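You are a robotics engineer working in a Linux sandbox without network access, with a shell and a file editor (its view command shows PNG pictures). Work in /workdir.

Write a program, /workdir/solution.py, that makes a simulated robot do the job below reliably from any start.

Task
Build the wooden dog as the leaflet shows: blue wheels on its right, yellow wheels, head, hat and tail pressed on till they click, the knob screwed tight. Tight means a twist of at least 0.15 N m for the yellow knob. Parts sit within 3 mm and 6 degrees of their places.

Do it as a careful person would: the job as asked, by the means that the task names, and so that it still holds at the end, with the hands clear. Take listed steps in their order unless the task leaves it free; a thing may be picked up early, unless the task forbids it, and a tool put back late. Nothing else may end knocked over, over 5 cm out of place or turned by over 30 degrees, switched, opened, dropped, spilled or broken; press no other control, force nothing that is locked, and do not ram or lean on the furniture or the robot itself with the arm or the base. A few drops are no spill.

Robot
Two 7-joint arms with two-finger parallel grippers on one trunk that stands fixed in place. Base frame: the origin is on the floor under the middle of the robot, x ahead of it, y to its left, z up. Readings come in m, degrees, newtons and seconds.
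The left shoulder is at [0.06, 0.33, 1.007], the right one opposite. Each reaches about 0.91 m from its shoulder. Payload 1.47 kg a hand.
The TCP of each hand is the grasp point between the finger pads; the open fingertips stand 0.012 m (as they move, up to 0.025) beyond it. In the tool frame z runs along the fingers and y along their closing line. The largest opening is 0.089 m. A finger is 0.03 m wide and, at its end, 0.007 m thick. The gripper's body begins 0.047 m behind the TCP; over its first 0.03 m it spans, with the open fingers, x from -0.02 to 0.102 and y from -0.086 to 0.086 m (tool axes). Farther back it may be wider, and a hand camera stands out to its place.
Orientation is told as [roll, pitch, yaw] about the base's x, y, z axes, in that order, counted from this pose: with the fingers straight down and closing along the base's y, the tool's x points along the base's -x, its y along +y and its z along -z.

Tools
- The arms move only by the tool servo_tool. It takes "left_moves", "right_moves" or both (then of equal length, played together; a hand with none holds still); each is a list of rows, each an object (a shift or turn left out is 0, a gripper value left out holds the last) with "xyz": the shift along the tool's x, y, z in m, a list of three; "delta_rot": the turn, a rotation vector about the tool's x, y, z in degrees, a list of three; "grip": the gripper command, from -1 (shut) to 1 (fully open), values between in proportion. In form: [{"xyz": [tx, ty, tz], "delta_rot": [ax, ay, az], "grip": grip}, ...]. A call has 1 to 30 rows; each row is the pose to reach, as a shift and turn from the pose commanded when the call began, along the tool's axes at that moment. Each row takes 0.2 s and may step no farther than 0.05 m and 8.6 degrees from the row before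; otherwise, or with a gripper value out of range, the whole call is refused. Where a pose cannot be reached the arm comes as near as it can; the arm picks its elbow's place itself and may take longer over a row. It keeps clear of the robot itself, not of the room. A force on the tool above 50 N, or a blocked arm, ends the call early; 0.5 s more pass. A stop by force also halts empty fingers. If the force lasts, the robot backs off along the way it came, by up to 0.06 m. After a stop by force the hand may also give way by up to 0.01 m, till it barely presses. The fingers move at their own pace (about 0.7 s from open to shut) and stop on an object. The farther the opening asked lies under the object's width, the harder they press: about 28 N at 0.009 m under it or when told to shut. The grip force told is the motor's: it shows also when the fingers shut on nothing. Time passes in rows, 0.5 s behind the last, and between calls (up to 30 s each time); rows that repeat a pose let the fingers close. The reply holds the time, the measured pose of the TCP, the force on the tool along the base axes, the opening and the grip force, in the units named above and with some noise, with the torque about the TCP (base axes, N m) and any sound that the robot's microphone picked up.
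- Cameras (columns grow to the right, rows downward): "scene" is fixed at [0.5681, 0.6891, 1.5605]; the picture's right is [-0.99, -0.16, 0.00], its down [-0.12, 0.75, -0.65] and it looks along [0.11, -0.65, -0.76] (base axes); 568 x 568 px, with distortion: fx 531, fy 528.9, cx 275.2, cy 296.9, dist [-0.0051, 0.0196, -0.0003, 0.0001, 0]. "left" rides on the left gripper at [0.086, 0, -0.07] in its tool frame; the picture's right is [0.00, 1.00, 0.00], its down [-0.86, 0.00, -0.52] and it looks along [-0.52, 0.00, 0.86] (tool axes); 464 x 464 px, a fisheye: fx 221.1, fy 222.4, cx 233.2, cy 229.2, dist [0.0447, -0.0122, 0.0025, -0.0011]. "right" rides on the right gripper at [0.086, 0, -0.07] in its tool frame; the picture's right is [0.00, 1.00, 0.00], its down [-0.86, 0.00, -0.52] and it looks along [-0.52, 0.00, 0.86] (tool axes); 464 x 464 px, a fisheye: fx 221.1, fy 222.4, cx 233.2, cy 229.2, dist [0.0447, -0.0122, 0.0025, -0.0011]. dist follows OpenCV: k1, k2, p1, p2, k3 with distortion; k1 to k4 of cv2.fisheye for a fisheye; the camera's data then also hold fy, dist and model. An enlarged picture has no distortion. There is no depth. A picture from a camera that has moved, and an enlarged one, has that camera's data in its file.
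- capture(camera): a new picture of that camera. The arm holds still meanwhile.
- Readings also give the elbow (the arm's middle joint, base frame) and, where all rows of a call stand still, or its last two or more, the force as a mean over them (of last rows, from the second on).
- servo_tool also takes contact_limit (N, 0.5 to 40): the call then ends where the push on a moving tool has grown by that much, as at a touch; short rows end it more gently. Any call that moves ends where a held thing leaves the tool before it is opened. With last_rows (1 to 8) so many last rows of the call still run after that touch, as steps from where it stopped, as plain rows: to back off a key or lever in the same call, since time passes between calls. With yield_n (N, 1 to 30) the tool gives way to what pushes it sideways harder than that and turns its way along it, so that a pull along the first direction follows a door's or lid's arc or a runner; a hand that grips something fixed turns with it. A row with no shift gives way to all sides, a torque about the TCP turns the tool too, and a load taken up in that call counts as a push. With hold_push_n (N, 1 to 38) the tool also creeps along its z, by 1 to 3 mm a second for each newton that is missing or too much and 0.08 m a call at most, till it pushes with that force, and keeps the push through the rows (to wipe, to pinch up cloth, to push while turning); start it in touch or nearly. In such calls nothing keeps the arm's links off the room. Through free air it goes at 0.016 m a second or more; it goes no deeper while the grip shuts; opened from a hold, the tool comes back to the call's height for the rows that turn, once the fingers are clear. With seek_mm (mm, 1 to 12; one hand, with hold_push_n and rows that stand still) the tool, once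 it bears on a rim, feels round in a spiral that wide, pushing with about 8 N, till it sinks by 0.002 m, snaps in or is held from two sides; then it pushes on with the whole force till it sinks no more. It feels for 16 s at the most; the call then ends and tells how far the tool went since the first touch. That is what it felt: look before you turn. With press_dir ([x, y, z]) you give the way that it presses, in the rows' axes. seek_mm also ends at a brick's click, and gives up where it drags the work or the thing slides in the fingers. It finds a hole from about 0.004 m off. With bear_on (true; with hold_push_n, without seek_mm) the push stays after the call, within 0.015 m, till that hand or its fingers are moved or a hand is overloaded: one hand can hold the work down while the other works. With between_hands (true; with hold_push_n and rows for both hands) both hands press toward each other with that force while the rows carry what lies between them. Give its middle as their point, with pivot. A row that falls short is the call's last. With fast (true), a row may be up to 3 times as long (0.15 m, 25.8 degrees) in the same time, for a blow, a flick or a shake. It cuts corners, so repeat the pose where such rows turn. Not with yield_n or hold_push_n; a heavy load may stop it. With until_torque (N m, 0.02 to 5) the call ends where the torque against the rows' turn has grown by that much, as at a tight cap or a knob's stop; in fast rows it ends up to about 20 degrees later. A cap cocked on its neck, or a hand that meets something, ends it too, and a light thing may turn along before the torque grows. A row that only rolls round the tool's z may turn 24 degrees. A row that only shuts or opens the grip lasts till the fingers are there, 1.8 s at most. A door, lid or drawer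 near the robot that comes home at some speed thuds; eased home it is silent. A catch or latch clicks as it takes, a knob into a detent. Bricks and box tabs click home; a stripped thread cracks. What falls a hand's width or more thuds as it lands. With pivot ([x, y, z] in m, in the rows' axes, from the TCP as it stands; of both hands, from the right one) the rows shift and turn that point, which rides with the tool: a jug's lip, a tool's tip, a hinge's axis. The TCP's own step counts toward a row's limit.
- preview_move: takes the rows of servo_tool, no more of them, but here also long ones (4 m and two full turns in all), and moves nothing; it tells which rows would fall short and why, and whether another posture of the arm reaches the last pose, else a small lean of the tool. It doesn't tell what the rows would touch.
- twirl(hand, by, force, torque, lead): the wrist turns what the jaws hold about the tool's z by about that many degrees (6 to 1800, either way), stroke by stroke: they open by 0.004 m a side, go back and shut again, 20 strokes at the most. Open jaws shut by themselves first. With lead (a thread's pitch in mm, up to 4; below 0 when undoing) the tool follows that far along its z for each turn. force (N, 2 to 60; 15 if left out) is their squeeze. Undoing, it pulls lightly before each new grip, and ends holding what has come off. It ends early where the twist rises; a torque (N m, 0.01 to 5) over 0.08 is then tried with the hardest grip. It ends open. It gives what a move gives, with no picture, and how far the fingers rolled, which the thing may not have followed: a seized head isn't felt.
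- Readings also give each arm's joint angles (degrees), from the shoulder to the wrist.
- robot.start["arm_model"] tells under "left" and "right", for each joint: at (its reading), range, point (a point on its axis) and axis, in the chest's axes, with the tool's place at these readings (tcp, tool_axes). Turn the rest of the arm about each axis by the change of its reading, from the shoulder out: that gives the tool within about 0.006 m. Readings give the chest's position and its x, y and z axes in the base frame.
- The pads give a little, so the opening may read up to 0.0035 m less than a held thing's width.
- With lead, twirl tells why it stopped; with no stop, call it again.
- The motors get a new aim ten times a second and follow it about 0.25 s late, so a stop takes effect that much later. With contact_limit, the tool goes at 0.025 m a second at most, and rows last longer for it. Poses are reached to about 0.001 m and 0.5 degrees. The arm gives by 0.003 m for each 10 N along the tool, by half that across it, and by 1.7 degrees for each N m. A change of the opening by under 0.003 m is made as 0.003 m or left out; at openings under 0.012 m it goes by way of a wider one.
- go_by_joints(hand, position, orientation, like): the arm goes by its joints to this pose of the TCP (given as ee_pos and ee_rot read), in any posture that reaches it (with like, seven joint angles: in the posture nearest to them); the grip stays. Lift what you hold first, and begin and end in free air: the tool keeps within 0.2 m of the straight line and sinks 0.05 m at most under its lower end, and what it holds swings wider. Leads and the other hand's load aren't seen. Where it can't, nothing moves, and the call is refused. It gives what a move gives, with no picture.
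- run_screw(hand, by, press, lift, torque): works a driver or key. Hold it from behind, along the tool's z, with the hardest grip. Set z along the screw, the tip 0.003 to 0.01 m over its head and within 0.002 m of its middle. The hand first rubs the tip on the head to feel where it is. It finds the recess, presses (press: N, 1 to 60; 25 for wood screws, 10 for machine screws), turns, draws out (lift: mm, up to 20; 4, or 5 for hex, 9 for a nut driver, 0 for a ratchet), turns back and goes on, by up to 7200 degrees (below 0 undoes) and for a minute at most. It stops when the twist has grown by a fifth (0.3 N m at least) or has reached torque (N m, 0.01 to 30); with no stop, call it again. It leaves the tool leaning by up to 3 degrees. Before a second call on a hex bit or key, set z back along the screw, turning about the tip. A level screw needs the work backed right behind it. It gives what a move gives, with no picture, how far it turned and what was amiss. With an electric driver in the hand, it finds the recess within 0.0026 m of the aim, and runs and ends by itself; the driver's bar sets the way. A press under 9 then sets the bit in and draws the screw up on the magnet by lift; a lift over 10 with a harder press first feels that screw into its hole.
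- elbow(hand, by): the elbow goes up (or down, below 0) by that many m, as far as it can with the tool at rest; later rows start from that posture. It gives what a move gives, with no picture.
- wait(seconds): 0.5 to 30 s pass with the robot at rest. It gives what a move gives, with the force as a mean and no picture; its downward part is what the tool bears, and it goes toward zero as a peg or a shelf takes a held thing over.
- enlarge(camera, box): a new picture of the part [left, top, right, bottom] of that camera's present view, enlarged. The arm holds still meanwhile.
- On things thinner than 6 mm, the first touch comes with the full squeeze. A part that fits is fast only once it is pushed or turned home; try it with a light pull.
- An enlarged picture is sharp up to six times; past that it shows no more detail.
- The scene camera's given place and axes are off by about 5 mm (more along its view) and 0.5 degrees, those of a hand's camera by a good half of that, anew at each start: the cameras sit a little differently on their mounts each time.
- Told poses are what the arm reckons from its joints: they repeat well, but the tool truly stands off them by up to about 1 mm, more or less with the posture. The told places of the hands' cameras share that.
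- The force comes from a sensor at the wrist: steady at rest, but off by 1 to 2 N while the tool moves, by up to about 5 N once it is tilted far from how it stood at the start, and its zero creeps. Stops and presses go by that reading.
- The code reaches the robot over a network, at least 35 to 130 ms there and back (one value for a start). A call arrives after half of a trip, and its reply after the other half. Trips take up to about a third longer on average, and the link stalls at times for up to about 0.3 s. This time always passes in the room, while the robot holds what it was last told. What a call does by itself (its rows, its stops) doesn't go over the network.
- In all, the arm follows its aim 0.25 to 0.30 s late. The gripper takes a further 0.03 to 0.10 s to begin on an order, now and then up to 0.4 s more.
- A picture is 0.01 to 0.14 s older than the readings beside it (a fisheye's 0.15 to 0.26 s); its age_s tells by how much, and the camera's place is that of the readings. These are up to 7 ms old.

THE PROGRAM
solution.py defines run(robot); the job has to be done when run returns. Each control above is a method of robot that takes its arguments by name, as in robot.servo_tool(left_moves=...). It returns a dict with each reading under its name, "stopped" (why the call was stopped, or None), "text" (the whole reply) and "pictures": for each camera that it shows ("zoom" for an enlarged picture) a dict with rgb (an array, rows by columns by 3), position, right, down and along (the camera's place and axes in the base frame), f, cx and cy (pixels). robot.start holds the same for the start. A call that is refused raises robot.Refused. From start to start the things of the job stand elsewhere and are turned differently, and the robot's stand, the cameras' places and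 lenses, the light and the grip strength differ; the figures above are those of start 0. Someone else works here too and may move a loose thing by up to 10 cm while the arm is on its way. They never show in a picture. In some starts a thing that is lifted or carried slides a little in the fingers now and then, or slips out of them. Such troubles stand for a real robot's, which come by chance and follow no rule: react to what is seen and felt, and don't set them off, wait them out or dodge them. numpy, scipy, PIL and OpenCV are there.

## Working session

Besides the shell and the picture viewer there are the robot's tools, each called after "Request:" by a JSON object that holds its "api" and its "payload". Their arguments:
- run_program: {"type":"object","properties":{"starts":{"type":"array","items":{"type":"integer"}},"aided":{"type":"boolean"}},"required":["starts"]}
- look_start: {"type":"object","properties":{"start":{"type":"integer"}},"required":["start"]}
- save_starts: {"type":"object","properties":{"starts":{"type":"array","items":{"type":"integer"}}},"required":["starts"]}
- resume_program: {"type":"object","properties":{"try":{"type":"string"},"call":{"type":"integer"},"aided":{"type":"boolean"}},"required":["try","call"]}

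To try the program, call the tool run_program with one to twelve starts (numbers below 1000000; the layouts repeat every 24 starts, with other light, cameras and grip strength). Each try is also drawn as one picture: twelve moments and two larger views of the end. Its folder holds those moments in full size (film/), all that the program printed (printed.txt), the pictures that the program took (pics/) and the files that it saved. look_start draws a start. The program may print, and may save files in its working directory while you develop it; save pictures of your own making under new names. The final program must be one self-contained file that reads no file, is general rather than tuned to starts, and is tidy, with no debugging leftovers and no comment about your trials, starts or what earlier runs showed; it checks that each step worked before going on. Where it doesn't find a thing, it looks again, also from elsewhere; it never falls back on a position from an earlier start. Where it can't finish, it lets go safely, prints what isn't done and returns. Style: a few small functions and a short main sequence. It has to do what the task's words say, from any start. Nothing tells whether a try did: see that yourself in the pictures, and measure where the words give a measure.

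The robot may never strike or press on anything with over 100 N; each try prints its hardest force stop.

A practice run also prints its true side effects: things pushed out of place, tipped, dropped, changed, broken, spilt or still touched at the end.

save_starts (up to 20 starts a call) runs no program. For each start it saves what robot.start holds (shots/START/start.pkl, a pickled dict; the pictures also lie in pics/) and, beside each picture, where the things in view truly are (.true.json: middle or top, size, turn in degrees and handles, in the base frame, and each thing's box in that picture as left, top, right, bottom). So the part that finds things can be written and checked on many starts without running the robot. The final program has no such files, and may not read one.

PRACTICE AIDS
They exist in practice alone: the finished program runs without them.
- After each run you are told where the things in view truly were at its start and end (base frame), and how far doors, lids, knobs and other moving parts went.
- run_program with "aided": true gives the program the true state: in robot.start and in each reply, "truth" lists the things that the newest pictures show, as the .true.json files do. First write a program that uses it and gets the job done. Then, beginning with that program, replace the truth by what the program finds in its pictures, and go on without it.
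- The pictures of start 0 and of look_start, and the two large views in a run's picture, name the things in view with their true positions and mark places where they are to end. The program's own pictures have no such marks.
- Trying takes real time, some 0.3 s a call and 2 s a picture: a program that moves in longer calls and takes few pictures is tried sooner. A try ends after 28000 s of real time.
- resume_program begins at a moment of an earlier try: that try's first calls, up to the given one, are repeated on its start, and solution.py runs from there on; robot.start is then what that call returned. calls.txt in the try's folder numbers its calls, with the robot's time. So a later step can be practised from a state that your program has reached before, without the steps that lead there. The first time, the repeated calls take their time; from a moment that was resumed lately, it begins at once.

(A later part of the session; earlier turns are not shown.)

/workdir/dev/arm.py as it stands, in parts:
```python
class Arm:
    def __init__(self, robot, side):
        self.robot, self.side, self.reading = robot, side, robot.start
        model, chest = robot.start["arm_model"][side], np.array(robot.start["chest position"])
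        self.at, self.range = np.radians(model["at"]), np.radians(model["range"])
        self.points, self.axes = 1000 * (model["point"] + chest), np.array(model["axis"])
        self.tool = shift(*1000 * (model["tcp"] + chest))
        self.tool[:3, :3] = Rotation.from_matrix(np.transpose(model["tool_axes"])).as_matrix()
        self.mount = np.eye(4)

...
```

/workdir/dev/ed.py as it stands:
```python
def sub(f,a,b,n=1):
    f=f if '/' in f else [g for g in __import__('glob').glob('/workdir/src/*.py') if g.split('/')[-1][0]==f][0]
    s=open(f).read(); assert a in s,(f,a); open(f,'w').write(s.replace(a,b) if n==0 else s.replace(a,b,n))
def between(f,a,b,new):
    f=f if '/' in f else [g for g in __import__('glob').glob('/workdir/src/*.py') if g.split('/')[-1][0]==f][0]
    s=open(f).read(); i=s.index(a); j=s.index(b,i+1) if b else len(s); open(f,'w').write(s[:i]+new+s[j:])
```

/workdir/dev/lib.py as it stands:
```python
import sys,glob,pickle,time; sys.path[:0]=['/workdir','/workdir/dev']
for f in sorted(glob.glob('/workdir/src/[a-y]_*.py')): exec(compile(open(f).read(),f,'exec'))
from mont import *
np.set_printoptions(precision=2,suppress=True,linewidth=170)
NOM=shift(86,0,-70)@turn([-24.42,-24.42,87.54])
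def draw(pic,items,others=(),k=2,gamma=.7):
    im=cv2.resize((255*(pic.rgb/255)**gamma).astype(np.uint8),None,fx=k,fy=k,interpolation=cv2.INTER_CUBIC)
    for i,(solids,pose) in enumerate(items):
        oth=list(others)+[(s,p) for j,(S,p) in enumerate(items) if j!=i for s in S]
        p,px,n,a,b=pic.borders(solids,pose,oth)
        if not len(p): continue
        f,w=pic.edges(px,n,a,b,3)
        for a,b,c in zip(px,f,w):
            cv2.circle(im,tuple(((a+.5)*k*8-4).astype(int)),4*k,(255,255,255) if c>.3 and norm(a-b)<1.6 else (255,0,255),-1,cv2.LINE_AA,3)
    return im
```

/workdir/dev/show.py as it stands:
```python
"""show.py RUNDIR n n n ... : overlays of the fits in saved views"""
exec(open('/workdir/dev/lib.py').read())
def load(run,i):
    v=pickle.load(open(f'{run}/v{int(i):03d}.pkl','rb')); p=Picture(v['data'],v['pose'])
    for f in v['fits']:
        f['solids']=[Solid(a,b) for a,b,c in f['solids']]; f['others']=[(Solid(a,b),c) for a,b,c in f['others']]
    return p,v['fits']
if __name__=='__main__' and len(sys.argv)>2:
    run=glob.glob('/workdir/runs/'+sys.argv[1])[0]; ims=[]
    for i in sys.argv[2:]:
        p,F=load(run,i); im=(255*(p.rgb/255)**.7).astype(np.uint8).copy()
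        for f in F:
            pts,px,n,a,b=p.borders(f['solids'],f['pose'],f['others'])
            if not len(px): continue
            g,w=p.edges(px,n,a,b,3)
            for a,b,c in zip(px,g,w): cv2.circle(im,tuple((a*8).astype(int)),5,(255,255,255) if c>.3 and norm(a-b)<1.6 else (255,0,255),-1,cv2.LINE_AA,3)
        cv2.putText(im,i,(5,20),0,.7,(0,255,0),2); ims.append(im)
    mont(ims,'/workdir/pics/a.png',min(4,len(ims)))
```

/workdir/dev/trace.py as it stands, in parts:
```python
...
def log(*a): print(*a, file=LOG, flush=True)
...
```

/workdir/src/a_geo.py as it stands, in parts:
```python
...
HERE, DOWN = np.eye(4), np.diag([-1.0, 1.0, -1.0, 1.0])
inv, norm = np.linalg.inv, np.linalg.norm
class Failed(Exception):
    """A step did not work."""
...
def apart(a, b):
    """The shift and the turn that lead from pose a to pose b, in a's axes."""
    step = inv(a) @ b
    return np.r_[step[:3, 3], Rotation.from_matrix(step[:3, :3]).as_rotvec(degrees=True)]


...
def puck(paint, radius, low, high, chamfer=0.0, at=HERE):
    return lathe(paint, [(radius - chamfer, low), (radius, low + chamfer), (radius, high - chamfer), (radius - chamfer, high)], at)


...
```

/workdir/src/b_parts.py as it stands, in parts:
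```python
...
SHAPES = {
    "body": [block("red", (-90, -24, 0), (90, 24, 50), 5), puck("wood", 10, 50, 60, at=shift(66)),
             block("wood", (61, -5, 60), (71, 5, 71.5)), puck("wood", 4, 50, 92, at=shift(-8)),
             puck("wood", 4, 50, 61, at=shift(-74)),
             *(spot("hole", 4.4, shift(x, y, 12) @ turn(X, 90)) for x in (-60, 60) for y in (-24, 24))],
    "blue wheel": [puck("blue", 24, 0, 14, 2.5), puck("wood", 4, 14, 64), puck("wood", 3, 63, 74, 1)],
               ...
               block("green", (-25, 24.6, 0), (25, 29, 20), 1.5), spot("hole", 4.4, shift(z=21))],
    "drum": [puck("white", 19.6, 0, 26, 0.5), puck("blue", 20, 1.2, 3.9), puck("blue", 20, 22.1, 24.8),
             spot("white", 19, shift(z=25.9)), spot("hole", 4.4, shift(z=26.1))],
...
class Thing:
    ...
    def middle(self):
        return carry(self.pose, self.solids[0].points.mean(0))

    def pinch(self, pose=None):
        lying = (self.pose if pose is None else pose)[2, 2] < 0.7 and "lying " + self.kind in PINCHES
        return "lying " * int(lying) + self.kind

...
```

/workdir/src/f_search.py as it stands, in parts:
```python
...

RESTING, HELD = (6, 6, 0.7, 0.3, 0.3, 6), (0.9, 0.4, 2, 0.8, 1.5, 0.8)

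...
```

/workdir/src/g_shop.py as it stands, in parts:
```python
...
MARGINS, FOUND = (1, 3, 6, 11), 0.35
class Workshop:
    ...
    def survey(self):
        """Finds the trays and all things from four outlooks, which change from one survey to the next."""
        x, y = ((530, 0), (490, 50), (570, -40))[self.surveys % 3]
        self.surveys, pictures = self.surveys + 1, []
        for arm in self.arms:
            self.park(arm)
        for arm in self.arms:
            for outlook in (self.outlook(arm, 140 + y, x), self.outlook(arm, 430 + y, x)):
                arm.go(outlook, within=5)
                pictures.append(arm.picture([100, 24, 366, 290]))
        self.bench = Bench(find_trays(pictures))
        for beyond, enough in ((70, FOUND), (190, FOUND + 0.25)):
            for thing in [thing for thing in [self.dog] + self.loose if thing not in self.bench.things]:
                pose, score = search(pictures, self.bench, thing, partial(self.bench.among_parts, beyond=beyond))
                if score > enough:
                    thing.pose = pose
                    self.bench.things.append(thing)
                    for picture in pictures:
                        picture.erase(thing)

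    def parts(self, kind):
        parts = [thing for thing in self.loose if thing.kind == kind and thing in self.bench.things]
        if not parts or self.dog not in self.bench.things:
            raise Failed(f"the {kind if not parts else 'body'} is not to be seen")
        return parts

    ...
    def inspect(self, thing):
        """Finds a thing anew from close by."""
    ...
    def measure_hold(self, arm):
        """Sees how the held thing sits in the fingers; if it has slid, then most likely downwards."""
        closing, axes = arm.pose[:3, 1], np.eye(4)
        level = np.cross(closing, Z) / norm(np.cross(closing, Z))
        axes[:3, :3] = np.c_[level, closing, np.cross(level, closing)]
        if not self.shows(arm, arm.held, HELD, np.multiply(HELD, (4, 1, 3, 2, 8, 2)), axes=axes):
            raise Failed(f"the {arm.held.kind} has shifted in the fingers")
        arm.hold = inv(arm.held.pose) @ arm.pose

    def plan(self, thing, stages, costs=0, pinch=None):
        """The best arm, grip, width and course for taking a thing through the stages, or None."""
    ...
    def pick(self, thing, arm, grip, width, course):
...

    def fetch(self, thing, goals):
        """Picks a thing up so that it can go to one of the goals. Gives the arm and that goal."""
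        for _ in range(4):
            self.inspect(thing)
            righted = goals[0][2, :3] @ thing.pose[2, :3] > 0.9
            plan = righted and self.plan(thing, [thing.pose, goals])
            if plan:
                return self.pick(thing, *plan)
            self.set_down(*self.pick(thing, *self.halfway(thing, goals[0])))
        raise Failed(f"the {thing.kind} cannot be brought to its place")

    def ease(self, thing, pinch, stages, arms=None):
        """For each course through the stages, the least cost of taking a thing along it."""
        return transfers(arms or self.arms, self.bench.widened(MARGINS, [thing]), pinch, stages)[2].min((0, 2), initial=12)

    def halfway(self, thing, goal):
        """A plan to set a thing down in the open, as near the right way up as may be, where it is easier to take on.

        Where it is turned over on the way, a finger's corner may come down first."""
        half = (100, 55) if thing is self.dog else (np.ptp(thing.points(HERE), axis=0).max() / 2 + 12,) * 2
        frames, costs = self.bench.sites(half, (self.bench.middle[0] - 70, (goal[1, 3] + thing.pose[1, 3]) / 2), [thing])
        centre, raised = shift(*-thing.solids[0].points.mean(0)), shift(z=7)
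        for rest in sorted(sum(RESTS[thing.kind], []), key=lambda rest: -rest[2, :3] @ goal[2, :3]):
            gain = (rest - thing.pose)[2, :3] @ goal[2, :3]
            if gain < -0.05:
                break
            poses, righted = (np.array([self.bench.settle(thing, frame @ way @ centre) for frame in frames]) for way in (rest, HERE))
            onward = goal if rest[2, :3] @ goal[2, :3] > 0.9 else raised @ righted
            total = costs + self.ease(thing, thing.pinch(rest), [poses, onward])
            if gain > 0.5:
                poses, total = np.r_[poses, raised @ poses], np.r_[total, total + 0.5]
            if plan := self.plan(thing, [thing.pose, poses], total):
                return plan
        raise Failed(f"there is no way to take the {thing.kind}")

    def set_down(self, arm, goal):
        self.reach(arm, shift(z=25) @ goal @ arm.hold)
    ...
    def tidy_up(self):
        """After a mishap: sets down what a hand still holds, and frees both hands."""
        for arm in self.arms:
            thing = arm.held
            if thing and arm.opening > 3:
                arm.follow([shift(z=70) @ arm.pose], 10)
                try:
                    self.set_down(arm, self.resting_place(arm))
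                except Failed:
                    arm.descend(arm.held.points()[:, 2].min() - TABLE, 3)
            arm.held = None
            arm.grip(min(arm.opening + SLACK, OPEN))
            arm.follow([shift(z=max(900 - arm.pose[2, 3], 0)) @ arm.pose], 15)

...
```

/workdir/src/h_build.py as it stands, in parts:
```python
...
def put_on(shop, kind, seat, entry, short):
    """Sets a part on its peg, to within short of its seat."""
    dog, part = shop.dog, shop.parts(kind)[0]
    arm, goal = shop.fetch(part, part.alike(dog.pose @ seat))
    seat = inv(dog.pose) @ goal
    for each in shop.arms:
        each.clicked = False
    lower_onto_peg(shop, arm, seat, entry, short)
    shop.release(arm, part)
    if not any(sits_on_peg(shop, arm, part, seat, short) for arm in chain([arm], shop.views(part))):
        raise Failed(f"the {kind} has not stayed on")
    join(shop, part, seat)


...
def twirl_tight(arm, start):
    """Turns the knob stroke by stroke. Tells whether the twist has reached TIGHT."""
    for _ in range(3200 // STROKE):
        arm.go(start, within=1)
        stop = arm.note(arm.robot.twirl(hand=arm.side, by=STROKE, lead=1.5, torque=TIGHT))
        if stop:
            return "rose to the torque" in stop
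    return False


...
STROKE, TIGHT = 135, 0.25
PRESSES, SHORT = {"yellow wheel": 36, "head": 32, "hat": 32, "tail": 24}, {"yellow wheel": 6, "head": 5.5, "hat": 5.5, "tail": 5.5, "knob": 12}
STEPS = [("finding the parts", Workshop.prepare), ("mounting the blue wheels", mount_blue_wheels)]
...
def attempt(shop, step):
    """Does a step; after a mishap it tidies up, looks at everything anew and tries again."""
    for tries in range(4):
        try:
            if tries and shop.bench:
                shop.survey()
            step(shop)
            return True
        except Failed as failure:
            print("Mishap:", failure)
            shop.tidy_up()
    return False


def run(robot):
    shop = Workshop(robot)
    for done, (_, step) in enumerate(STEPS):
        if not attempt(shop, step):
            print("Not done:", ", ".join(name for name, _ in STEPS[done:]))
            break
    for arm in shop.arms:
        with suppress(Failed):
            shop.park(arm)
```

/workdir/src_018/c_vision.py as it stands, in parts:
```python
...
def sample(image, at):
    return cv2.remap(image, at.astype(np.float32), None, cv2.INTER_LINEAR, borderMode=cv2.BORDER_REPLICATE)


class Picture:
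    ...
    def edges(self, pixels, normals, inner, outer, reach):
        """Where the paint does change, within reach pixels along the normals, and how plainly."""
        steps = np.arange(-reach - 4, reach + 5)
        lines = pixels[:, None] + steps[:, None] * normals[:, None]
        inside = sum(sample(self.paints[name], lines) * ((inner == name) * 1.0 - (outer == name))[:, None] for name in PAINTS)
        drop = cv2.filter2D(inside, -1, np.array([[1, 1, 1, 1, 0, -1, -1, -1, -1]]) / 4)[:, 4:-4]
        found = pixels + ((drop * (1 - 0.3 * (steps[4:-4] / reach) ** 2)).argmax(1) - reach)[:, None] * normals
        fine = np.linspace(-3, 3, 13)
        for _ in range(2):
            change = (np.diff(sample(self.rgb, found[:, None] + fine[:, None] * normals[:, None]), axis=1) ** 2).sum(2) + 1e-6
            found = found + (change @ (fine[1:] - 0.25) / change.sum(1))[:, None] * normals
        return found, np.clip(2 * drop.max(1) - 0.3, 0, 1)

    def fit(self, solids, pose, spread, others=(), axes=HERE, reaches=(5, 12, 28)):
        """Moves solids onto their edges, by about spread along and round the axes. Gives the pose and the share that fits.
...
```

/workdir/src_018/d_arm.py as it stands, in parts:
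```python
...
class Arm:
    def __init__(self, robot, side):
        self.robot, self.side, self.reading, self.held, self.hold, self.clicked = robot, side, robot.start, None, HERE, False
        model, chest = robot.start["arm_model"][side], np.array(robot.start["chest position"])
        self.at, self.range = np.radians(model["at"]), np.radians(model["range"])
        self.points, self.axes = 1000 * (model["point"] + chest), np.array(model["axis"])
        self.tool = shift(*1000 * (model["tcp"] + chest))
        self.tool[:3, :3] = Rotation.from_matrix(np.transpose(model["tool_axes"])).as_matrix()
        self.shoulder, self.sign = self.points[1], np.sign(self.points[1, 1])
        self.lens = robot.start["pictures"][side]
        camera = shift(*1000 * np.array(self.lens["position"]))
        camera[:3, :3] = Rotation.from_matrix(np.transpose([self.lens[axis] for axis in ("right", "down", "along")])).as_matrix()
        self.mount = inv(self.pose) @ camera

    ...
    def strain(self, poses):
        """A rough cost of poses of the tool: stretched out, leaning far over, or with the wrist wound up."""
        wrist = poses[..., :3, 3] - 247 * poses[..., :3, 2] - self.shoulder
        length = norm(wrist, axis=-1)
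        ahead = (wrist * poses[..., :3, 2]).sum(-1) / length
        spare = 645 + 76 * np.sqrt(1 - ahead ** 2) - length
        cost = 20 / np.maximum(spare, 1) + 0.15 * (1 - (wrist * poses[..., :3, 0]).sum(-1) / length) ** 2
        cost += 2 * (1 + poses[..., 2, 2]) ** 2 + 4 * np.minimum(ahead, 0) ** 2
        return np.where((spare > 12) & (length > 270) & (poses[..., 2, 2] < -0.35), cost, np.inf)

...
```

```bash
cd /workdir; python dev/show.py 020_start15 48 49 51 56 57 58 60 62; cp pics/a.png pics/b.png; python dev/show.py 020_start1 83 86 87 94
```

```text
(no output)
```

View /workdir/pics/b.png

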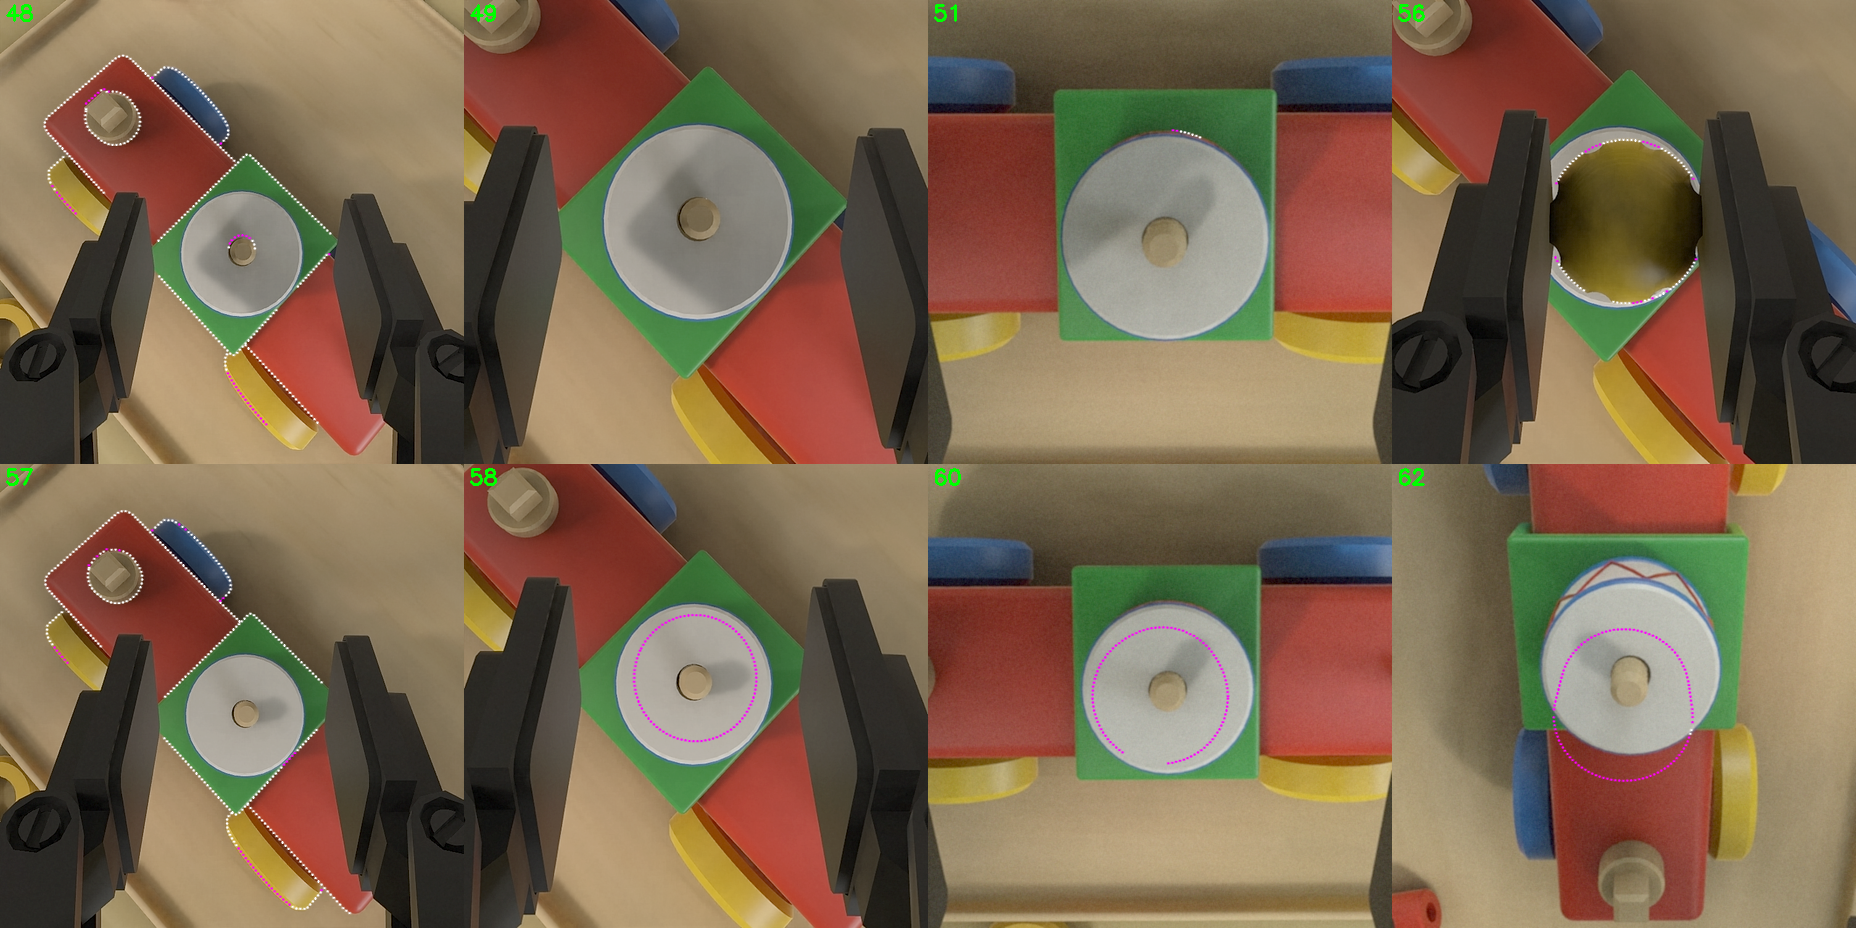

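View /workdir/pics/a.png

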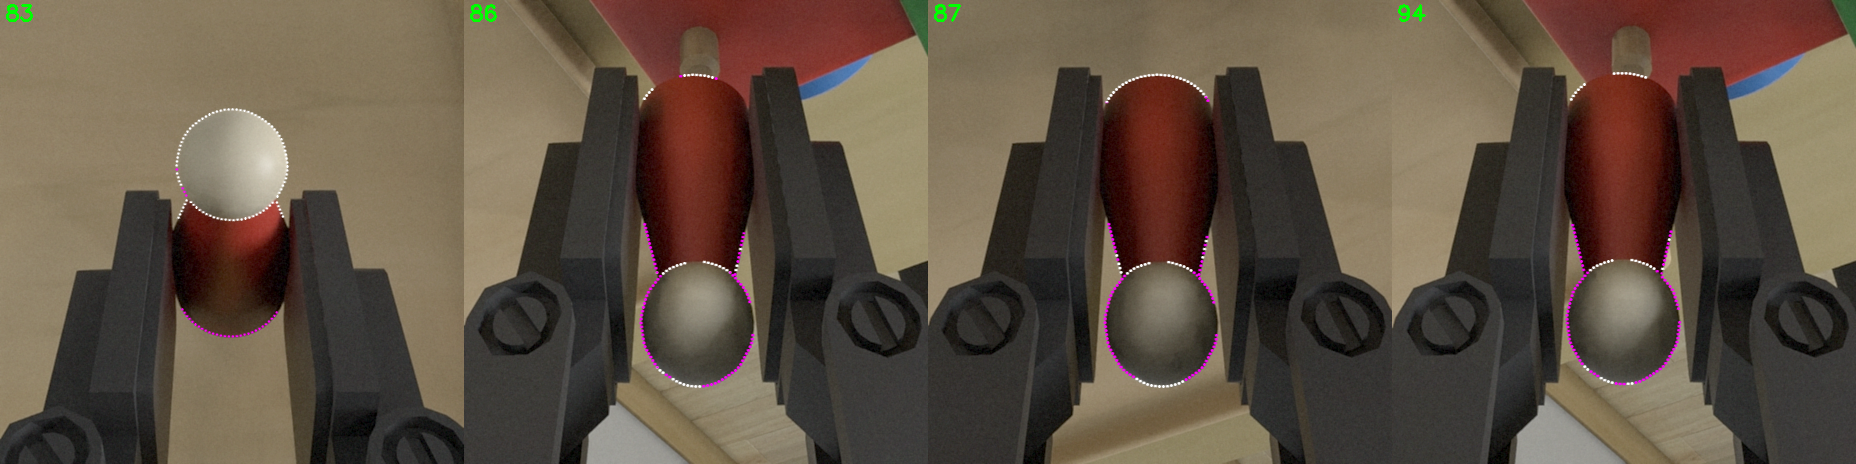

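```bash
cd /workdir; grep -c "at its end" runs/020_*/log.txt; grep -h "out of reach" runs/020_*/log.txt | sed -E 's/.*servo (.).*\(row [0-9]+: (.*); short.*/\1 \2/' | sort | uniq -c; grep -B7 -A3 "MISHAP the right" runs/020_start1/log.txt | cut -c1-230; grep -B6 -A16 "MISHAP" runs/020_start6/log.txt | cut -c1-200 | grep -v -E "search (head|ears|collar|hat|tail|saddle|knob|drum)"; grep -B6 -A6 "MISHAP the blue" runs/020_start15/log.txt | cut -c1-200; grep -h seek runs/020*/log.txt | cut -c1-220
```

```text
runs/020_start1/log.txt:4
runs/020_start13/log.txt:0
runs/020_start15/log.txt:0
runs/020_start6/log.txt:0
      1 MISHAP the place is out of reach
      4 l joint 1 at its end (1 is at the shoulder)
    v56 fit red 29 share 0.82 at [636.33 -86.03 717.44] moved [ 0.08 -0.17 -0.14  0.05  0.07  0.07]
    v57 fit gold 2 share 0.91 at [ 635.2  -152.81  766.67] moved [ 0.03 -0.2   0.01 -0.1  -0.17  0.08]
    SEATED collar True [-0.07 -0.19  0.01 -0.17 -0.1   0.08]
STEP 12 putting the head on call 467
     #470 t977 servo r {'contact_limit': 6} [ 534.4 -343.6  800.9] F [0.1, -0.5, 0.2] T [0.08, 0.01, -0.03] w49.2 g0  
    v58 search head 0.83 [ 536.1  -337.04  733.33] up [ 0. -1. -0.]
     #476 t993 servo r {'contact_limit': 6} [ 554.8 -356.7  767.4] F [-0.6, 0.2, 1.4] T [0.09, -0.08, 0.02] w83.6 g1 7: TOUCH 
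MISHAP the right hand met something on its way down
    v59 search body 0.62 [637.82 -84.86 717.56] up [-0.01  0.01  1.  ]
    v59 search head 0.79 [ 576.67 -350.6   732.87] up [ 0. -1.  0.]
    v59 search ears 0.76 [524.91 -58.73 704.99] up [-0.  0.  1.]
     #142 t275 servo l {'contact_limit': 5} [534.9 576.6 793.8] F [0.0, 0.2, -2.9] T [-0.07, 0.0, 0.01] w49.9 g28  
     #143 t279 servo l {'contact_limit': 5} [535.4 576.8 764.3] F [0.0, -0.1, -2.8] T [-0.03, 0.0, 0.0] w49.9 g28  
     #144 t281 servo l {'contact_limit': 5} [535.2 576.9 760.8] F [-0.4, 0.3, -0.9] T [-0.11, -0.06, 0.0] w49.9 g28  
STEP 2 putting the yellow wheel on call 146
     #149 t289 servo l {'contact_limit': 6} [517.7 280.5 800.2] F [0.0, 0.1, 0.1] T [-0.01, 0.0, 0.0] w61.6 g0  
    v18 search yellow wheel 0.96 [536.39 268.76 710.2 ] up [ 0. -0.  1.]
MISHAP there is no way to take the yellow wheel
    v19 search body 0.88 [561.14 592.7  742.69] up [ 0.  1. -0.]
    v19 search yellow wheel 0.81 [544.8  329.32 709.93] up [-0. -0.  1.]
    v19 search yellow wheel 0.80 [537.4  269.16 709.97] up [-0. -0.  1.]
    v23 search yellow wheel 0.96 [543.81 328.4  710.11] up [0. 0. 1.]
     #177 t354 servo l {'contact_limit': 6} [552.7 333.7 735.7] F [0.1, 0.3, 0.3] T [-0.06, 0.02, 0.01] w59.6 g0  
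    v24 fit red 15 share 0.96 at [560.05 591.88 742.93] moved [-1.09 -0.82  0.25  0.1  -0.02  0.03]
    v25 fit yellow 2 share 0.97 at [549.2  532.44 790.36] moved [0.22 0.03 0.69 0.22 0.11 0.  ]
     #187 t366 servo l {'contact_limit': 3} [557.2 536.7 806.4] F [0.1, 0.1, -0.2] T [-0.03, 0.01, 0.01] w47.6 g28  
    v2 search hat 0.70 [ 713.11 -267.83  709.97] up [0. 0. 1.]
    v2 search tail 0.80 [690.71 451.29 721.77] up [-0.99  0.   -0.1 ]
STEP 1 mounting the blue wheels call 20
     #23 t54 servo l {'contact_limit': 6} [528.2 175.  823.7] F [0.5, -0.2, 0.3] T [0.04, 0.08, -0.01] w89.0 g0  
    v6 search blue wheel 0.31 [534.25 121.15 731.63] up [-0.95  0.   -0.33]
    v7 search blue wheel 0.00 [548.09 163.1  704.99] up [0. 0. 1.]
MISHAP the blue wheel is not where it was
    v8 search body 0.88 [670.21  76.5  704.82] up [0. 0. 1.]
    v8 search head 0.79 [ 580.03 -157.1   732.92] up [-0. -1.  0.]
    v8 search saddle 0.92 [ 579.95 -258.73  709.98] up [-0.  0.  1.]
    v8 search blue wheel 0.85 [523.76 117.07 704.95] up [-0. -0.  1.]
    v8 search blue wheel 0.82 [540.02 444.41 709.99] up [-0. -0.  1.]
    v8 search yellow wheel 0.87 [587.5  339.09 709.89] up [-0. -0.  1.]
     #543 t1137 servo r {'hold_push_n': 10, 'seek_mm': 3} [ 634.2 -149.7  812.1] F [0.2, -0.5, -0.3] T [-0.09, 0.06, -0.05] w46.0 g28 3: it sank and bears again, or is held from two sides the right tool went since the fi
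     #606 t1236 servo r {'hold_push_n': 10, 'seek_mm': 3} [ 630.3 -152.2  854.6] F [-0.8, -0.7, -0.5] T [0.05, -0.17, -0.04] w22.8 g28 3: it sank and bears again, or is held from two sides the right tool went since the f
     #142 t267 servo l {'hold_push_n': 10, 'seek_mm': 3} [591.  617.7 760.3] F [-0.5, -0.2, -1.9] T [0.0, -0.01, 0.02] w50.1 g28 3: it sank and bears again, or is held from two sides the left tool went since the first to
     #213 t366 servo l {'hold_push_n': 10, 'seek_mm': 3} [517.3 629.8 795.9] F [-1.2, -0.5, 0.6] T [-0.06, 0.01, -0.01] w47.6 g27 3: it sank and bears again, or is held from two sides the left tool went since the first t
     #197 t368 servo l {'hold_push_n': 10, 'seek_mm': 3} [588.2 539.3 797.3] F [-0.6, -0.3, 0.9] T [0.02, 0.05, 0.01] w47.4 g28 3: it sank and bears again, or is held from two sides the left tool went since the first tou
     #241 t444 servo l {'hold_push_n': 10, 'seek_mm': 3} [587.8 658.6 796.3] F [2.5, 2.6, 6.0] T [0.13, 0.02, 0.01] w47.4 g28  the left tool went since the first touch: [-0.0007, -0.0021, -0.0004]
     #193 t375 servo l {'hold_push_n': 10, 'seek_mm': 3} [558.6 536.8 796.4] F [-0.4, 0.0, 1.3] T [-0.01, 0.01, 0.01] w47.6 g27 3: it sank and bears again, or is held from two sides the left tool went since the first tou
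     #237 t453 servo l {'hold_push_n': 10, 'seek_mm': 3} [547.7 650.6 795.6] F [1.7, 2.2, 8.1] T [0.0, -0.04, 0.0] w47.6 g28  the left tool went since the first touch: [-0.0009, -0.0018, -0.0011]
     #645 t1307 servo l {'hold_push_n': 10, 'seek_mm': 3} [554.5 154.7 793.1] F [-1.1, 0.3, 0.3] T [-0.01, -0.04, 0.02] w19.6 g28 3: it sank and bears again, or is held from two sides the left tool went since the first t
```

```bash
cd /workdir; cp -r src src_020; cat > /tmp/e2.py <<'EOF'
exec(open('/workdir/dev/ed.py').read())
# drum from above
sub('b','puck("white", 19.6, 0, 26, 0.5), puck("blue", 20, 1.2, 3.9), puck("blue", 20, 22.1, 24.8),','puck("white", 19.85, 0, 26), puck("blue", 19.9, 1.2, 3.9), puck("blue", 19.9, 22.1, 24.8),')
# plain contrast counts too
sub('c','''        return found, np.clip(2 * drop.max(1) - 0.3, 0, 1)
''','''        sides = np.log(sample(self.rgb, found[:, None] + np.array([-3.5, -2.5, 2.5, 3.5])[:, None] * normals[:, None]) + 12)
        contrast = np.abs(sides[:, :2].mean(1) - sides[:, 2:].mean(1)).max(1) * (reach < 6)
        return found, np.maximum(np.clip(2 * drop.max(1) - 0.3, 0, 1), np.clip(2 * contrast - 0.25, 0, 0.35))
''')
sub('c','"""Where the paint does change, within reach pixels along the normals, and how plainly."""','"""Where the paint does change, within reach pixels along the normals, and how plainly. In shade, any sharp edge counts a little."""')
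sub('f','(0.9, 0.4, 2, 0.8, 1.5, 0.8)','(0.9, 0.4, 1.3, 0.8, 1.5, 0.8)')
sub('g','np.multiply(HELD, (4, 1, 3, 2, 8, 2))','np.multiply(HELD, (4, 1, 4.5, 2, 8, 2))')
sub('g','((70, FOUND), (190, FOUND + 0.25))','((10, FOUND), (190, FOUND + 0.25))')
sub('h','"knob": 12}','"knob": 9.2}'); sub('h','lead=1.5','lead=1.25')
# shunned poses
sub('d','''        self.robot, self.side, self.reading, self.held, self.hold, self.clicked = robot, side, robot.start, None, HERE, False
''','''        self.robot, self.side, self.reading = robot, side, robot.start
        self.held, self.hold, self.clicked, self.shunned = None, HERE, False, []
''')
sub('d','''stretched out, leaning far over, or with the wrist wound up."""''','''stretched out, leaning far over, with the wrist wound up, or where a mishap was."""''')
sub('d','''        return np.where((spare > 12)''','''        for pose in self.shunned:
            cost += 1.5 * ((((poses - pose) * (1, 1, 1, 0.008)) ** 2).sum((-1, -2)) < 1)
        return np.where((spare > 12)''')
sub('g','''            thing = arm.held
            if thing and arm.opening''','''            arm.shunned.append(arm.pose)
            if arm.held and arm.opening''')
sub('h','''    for tries in range(4):
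''','''    for arm in shop.arms:
        arm.shunned.clear()
    for tries in range(4):
''')
between('g','    def fetch(self','    def ease','''    def fetch(self, thing, goals):
        """Picks a thing up so that it can go to one of the goals. Gives the arm and that goal."""
        for _ in range(5):
            self.inspect(thing)
            righted = goals[0][2, :3] @ thing.pose[2, :3] > 0.9
            if plan := righted and self.plan(thing, [thing.pose, goals]):
                return self.pick(thing, *plan)
            if plan := self.halfway(thing, goals[0]):
                self.set_down(*self.pick(thing, *plan))
            else:
                self.make_room(thing)
        raise Failed(f"the {thing.kind} cannot be brought to its place")

    def make_room(self, thing):
        """Moves the nearest part away from a thing that the fingers cannot get at."""
        gaps = {other: norm(other.middle() - thing.middle()) for other in self.loose if other is not thing and other in self.bench.things}
        for other in sorted((other for other in gaps if gaps[other] < 130), key=gaps.get):
            self.inspect(other)
            if plan := self.halfway(other, other.pose):
                return self.set_down(*self.pick(other, *plan))
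        raise Failed(f"there is no way to take the {thing.kind}")

''')
sub('g','''                return plan
        raise Failed(f"there is no way to take the {thing.kind}")

    def set_down''','''                return plan

    def set_down''')
sub('g','where it is easier to take on.\n','where it is easier to take on; or None.\n')
sub('h','''    dog, part = shop.dog, shop.parts(kind)[0]
''','''    dog, part = shop.dog, min(shop.parts(kind), key=lambda part: shop.ease(part, part.pinch(), [part.pose])[0])
''')
EOF
python /tmp/e2.py; cat > dev/refit.py <<'EOF'
"""refit.py RUN... : repeats the stored fits with the present code"""
exec(open('/workdir/dev/show.py').read().split("if __name__")[0])
rows=[]
for run in sys.argv[1:]:
    run='/workdir/runs/'+run
    ids=sorted({int(l.split()[0][1:]) for l in open(run+'/log.txt') if l.startswith('    v') and ' fit ' in l})
    for i in ids[2:]:
        p,F=load(run,i); f=F[0]; S=f['solids']
        if S[0].paint=='white': S=SHAPES['drum']
        pose,share=p.fit(S,f['start'],f['spread'],f['others'],f['axes']); d=apart(f['pose'],pose)
        rows.append((f['share'],share,norm(d[:3])))
        if norm(d[:3])>0.7 or share<0.62 or f['share']<0.6: print(run[-9:],i,S[0].paint,len(S),'%.2f -> %.2f'%(f['share'],share),d,flush=True)
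r=np.array(rows); print(len(r),r.mean(0))
EOF
(python dev/refit.py 020_start1 018_start2 > /tmp/a.txt 2>&1 & python dev/refit.py 020_start15 020_start6 020_start13 > /tmp/b.txt 2>&1; wait); cat /tmp/a.txt /tmp/b.txt
```

```text
20_start1 11 red 9 0.43 -> 0.44 [-0.07  0.07  0.11  0.08  0.01  0.04]
20_start1 41 white 5 0.90 -> 0.71 [-0.25  0.13 -0.64 -0.09 -0.14  0.02]
20_start1 43 white 5 0.98 -> 0.91 [ 0.06 -0.01 -0.74 -0.13 -0.53  1.16]
20_start1 72 brown 4 0.45 -> 0.58 [-0.12  0.06  0.51  0.23  0.88 -0.33]
20_start1 74 brown 4 0.59 -> 0.71 [ 0.12 -0.08 -0.16 -0.15 -0.17 -0.13]
20_start1 86 red 2 0.40 -> 0.76 [ 0.05 -0.03  0.12  0.1   0.1   0.03]
20_start1 87 red 2 0.51 -> 0.80 [ 0.06 -0.03  0.14  0.11  0.13  0.03]
20_start1 94 red 2 0.38 -> 0.76 [ 0.04 -0.01  0.09  0.01  0.11  0.02]
20_start1 95 red 2 0.48 -> 0.78 [ 0.05 -0.02  0.12  0.04  0.15  0.  ]
20_start1 102 red 2 0.31 -> 0.68 [-0.07  0.07 -0.06 -0.07  0.01 -0.  ]
20_start1 103 red 2 0.50 -> 0.78 [ 0.02 -0.01  0.04 -0.    0.04  0.01]
20_start1 110 red 2 0.31 -> 0.77 [ 0.03 -0.13  0.06 -0.22  0.04  0.02]
20_start1 111 red 2 0.44 -> 0.82 [-0.01  0.   -0.02 -0.02 -0.08  0.02]
18_start2 5 red 28 0.15 -> 0.18 [-0.11  0.29 -0.22  0.11 -0.03  0.43]
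18_start2 6 yellow 1 0.21 -> 0.26 [ 0.14  0.03  0.26  0.12 -0.09  0.06]
18_start2 7 red 28 0.11 -> 0.15 [-0.27 -0.19 -0.43  0.01  0.02 -1.78]
18_start2 9 red 28 0.10 -> 0.16 [-0.18 -0.23 -0.12  0.01  0.06 -2.56]
18_start2 11 red 28 0.10 -> 0.13 [-0.09 -0.44 -0.01 -0.14  0.04 -0.77]
18_start2 12 yellow 1 0.57 -> 0.61 [-0.01  0.06 -0.11  0.07  0.07 -0.01]
18_start2 14 red 29 0.23 -> 0.25 [ 0.04 -0.09 -0.   -0.04 -0.03 -0.18]
18_start2 15 gold 2 0.54 -> 0.61 [ 0.02 -0.04  0.05 -0.17  0.01 -0.01]
18_start2 29 red 6 0.52 -> 0.72 [ 0.    0.02  0.01  0.07 -0.03  0.03]
18_start2 35 brown 4 0.54 -> 0.73 [ 0.08 -0.12 -0.01 -0.17 -0.15  0.12]
18_start2 54 red 2 0.48 -> 0.64 [ 0.19 -0.   -0.8   0.03  0.39 -0.01]
18_start2 57 red 2 0.57 -> 0.83 [ 0.04 -0.01  0.09  0.05  0.12  0.09]
102 [0.74 0.79 0.08]
0_start15 49 white 5 0.00 -> 1.00 [-0.82 -0.05  0.27  0.06 -0.17 -0.33]
0_start15 51 white 5 0.00 -> 0.99 [-1.24  0.32  0.76  0.93 -0.07  0.08]
0_start15 53 white 5 0.94 -> 0.90 [-0.06  0.09 -0.93  0.02  0.28 -0.53]
0_start15 58 yellow 1 0.00 -> 0.12 [-0.56 -1.54  1.47  0.04 -0.01 -0.09]
0_start15 60 yellow 1 0.00 -> 0.00 [ 0.03  0.01  0.1  -0.01  0.01  0.02]
0_start15 62 yellow 1 0.02 -> 0.02 [-0.03  0.09 -0.53  0.    0.01  0.02]
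20_start6 41 green 4 0.59 -> 0.82 [ 0.02  0.09 -0.15  0.49  0.13  0.31]
20_start6 48 white 5 0.96 -> 0.97 [-0.06  0.11 -0.8   0.26 -0.36  1.12]
20_start6 73 brown 4 0.25 -> 0.74 [ 0.46 -0.35 -2.84 -2.65 -2.09 -1.23]
20_start6 84 red 2 0.48 -> 0.81 [ 0.04 -0.05  0.01 -0.16 -0.09 -0.03]
0_start13 43 white 5 0.97 -> 0.89 [-0.12 -0.06 -0.84 -0.   -0.27  0.27]
148 [0.83 0.86 0.11]
```

```bash
cd /workdir; grep -A3 -B3 "v11 fit" runs/020_start1/log.txt | cut -c1-170;  grep -A2 -B1 "v73 fit" runs/020_start6/log.txt | cut -c1-170; python dev/show.py 020_start1 11 72; cp pics/a.png pics/b.png;  python dev/show.py 020_start6 73 41; python -c "
import cv2,numpy as np; cv2.imwrite('/workdir/pics/a.png',np.hstack([cv2.imread('/workdir/pics/b.png'),cv2.imread('/workdir/pics/a.png')]))"
```

```text
    v10 search body 0.80 [ 658.24 -128.53  705.18] up [ 0. -0.  1.]
     #77 t166 servo l {'contact_limit': 6} [ 660.5 -127.7  791.7] F [0.9, -1.0, 1.4] T [0.23, 0.15, -0.03] w19.6 g0  
     #82 t179 servo l {'contact_limit': 6} [690.  171.1 822. ] F [-1.2, 1.3, -3.0] T [-0.14, -0.18, -0.13] w7.6 g28  
    v11 fit red 9 share 0.43 at [692.61 171.75 738.55] moved [-2.76  0.33  3.49  0.08  2.56 -0.45]
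    v11 fit red 9 share 0.98 at [698.3  183.61 732.  ] moved [-15.88  -0.65  -3.07  -0.74  13.17   0.59]
     #86 t184 servo l {'contact_limit': 4} [691.2 176.7 805.7] F [-1.0, 0.8, -3.2] T [-0.08, -0.14, -0.04] w7.6 g28  
     #91 t190 servo l {'contact_limit': 3} [691.8 176.5 801. ] F [-0.6, 0.5, -2.7] T [-0.11, -0.09, -0.03] w7.6 g28 7: TOUCH 
    v12 search body 0.85 [690.51 169.94 709.76] up [ 0. -0.  1.]
    v72 fit red 37 share 0.95 at [555.64  81.07 716.73] moved [-1.31  0.9   0.28  0.33  0.57  0.14]
    v73 fit brown 4 share 0.25 at [558.16  13.96 829.33] moved [ 0.06  1.36 -0.67  1.42 -0.83 -0.13]
    v73 fit brown 4 share 0.54 at [558.65  14.04 826.07] moved [-0.02  1.81 -3.94  4.4   1.17 -1.05]
     #572 t1192 servo r {'contact_limit': 3} [557.1  13.3 859.2] F [0.1, -0.6, 0.2] T [0.08, 0.04, -0.03] w60.7 g28  
     #577 t1201 servo r {'contact_limit': 5} [556.8  12.2 829.1] F [0.4, -0.5, -0.1] T [0.06, 0.09, -0.02] w60.7 g28  
```

View /workdir/pics/a.png

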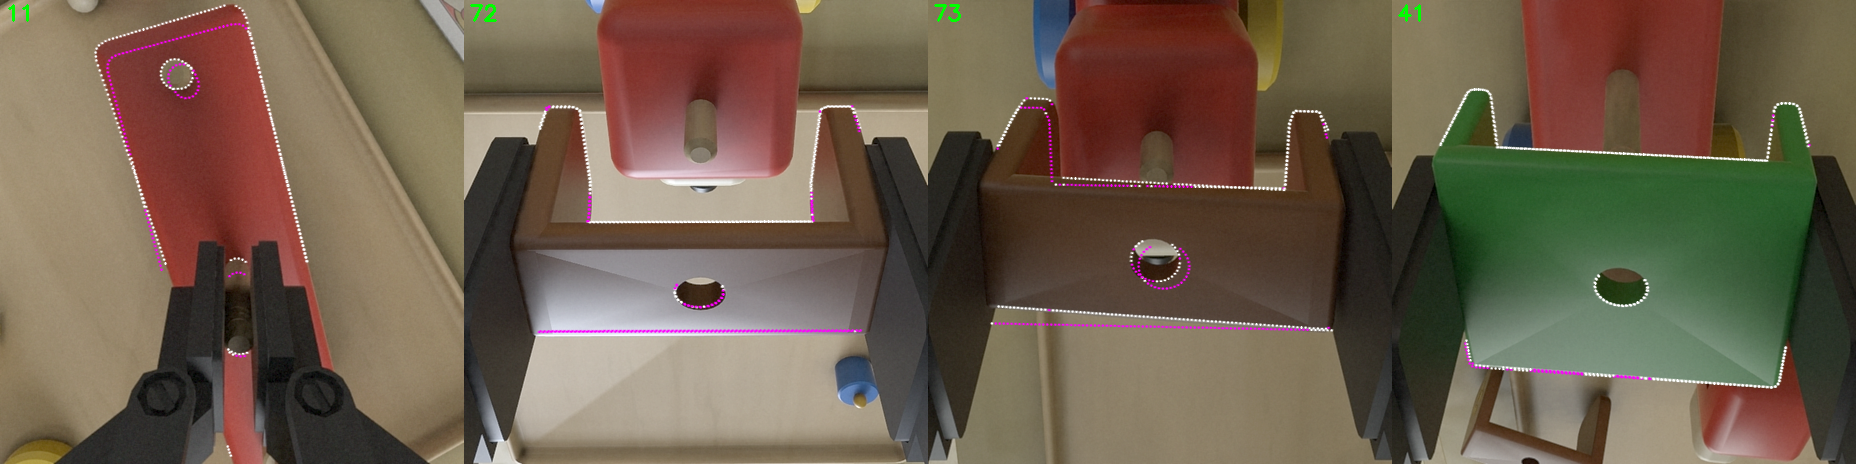

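```bash
cd /workdir && wc -l src/*.py && (time N=6 python dev/dry.py 2 5) 2>&1 | tail -30
```

```text
   85 src/a_geo.py
  101 src/b_parts.py
  169 src/c_vision.py
  206 src/d_arm.py
  118 src/e_bench.py
   64 src/f_search.py
  264 src/g_shop.py
  312 src/h_build.py
 1319 total
2 head:R0.5 ears:R1.4 hat:R0.9 _tai:L0.8 _tai:L3.3/66,30 tail:L0.6 49s
5 head:R0.8 ears:L3.0 hat:R1.2 _tai:L3.1 _tai:L3.1/28,68 tail:L1.2 42s

real	1m31.049s
user	1m30.273s
sys	0m0.832s
```

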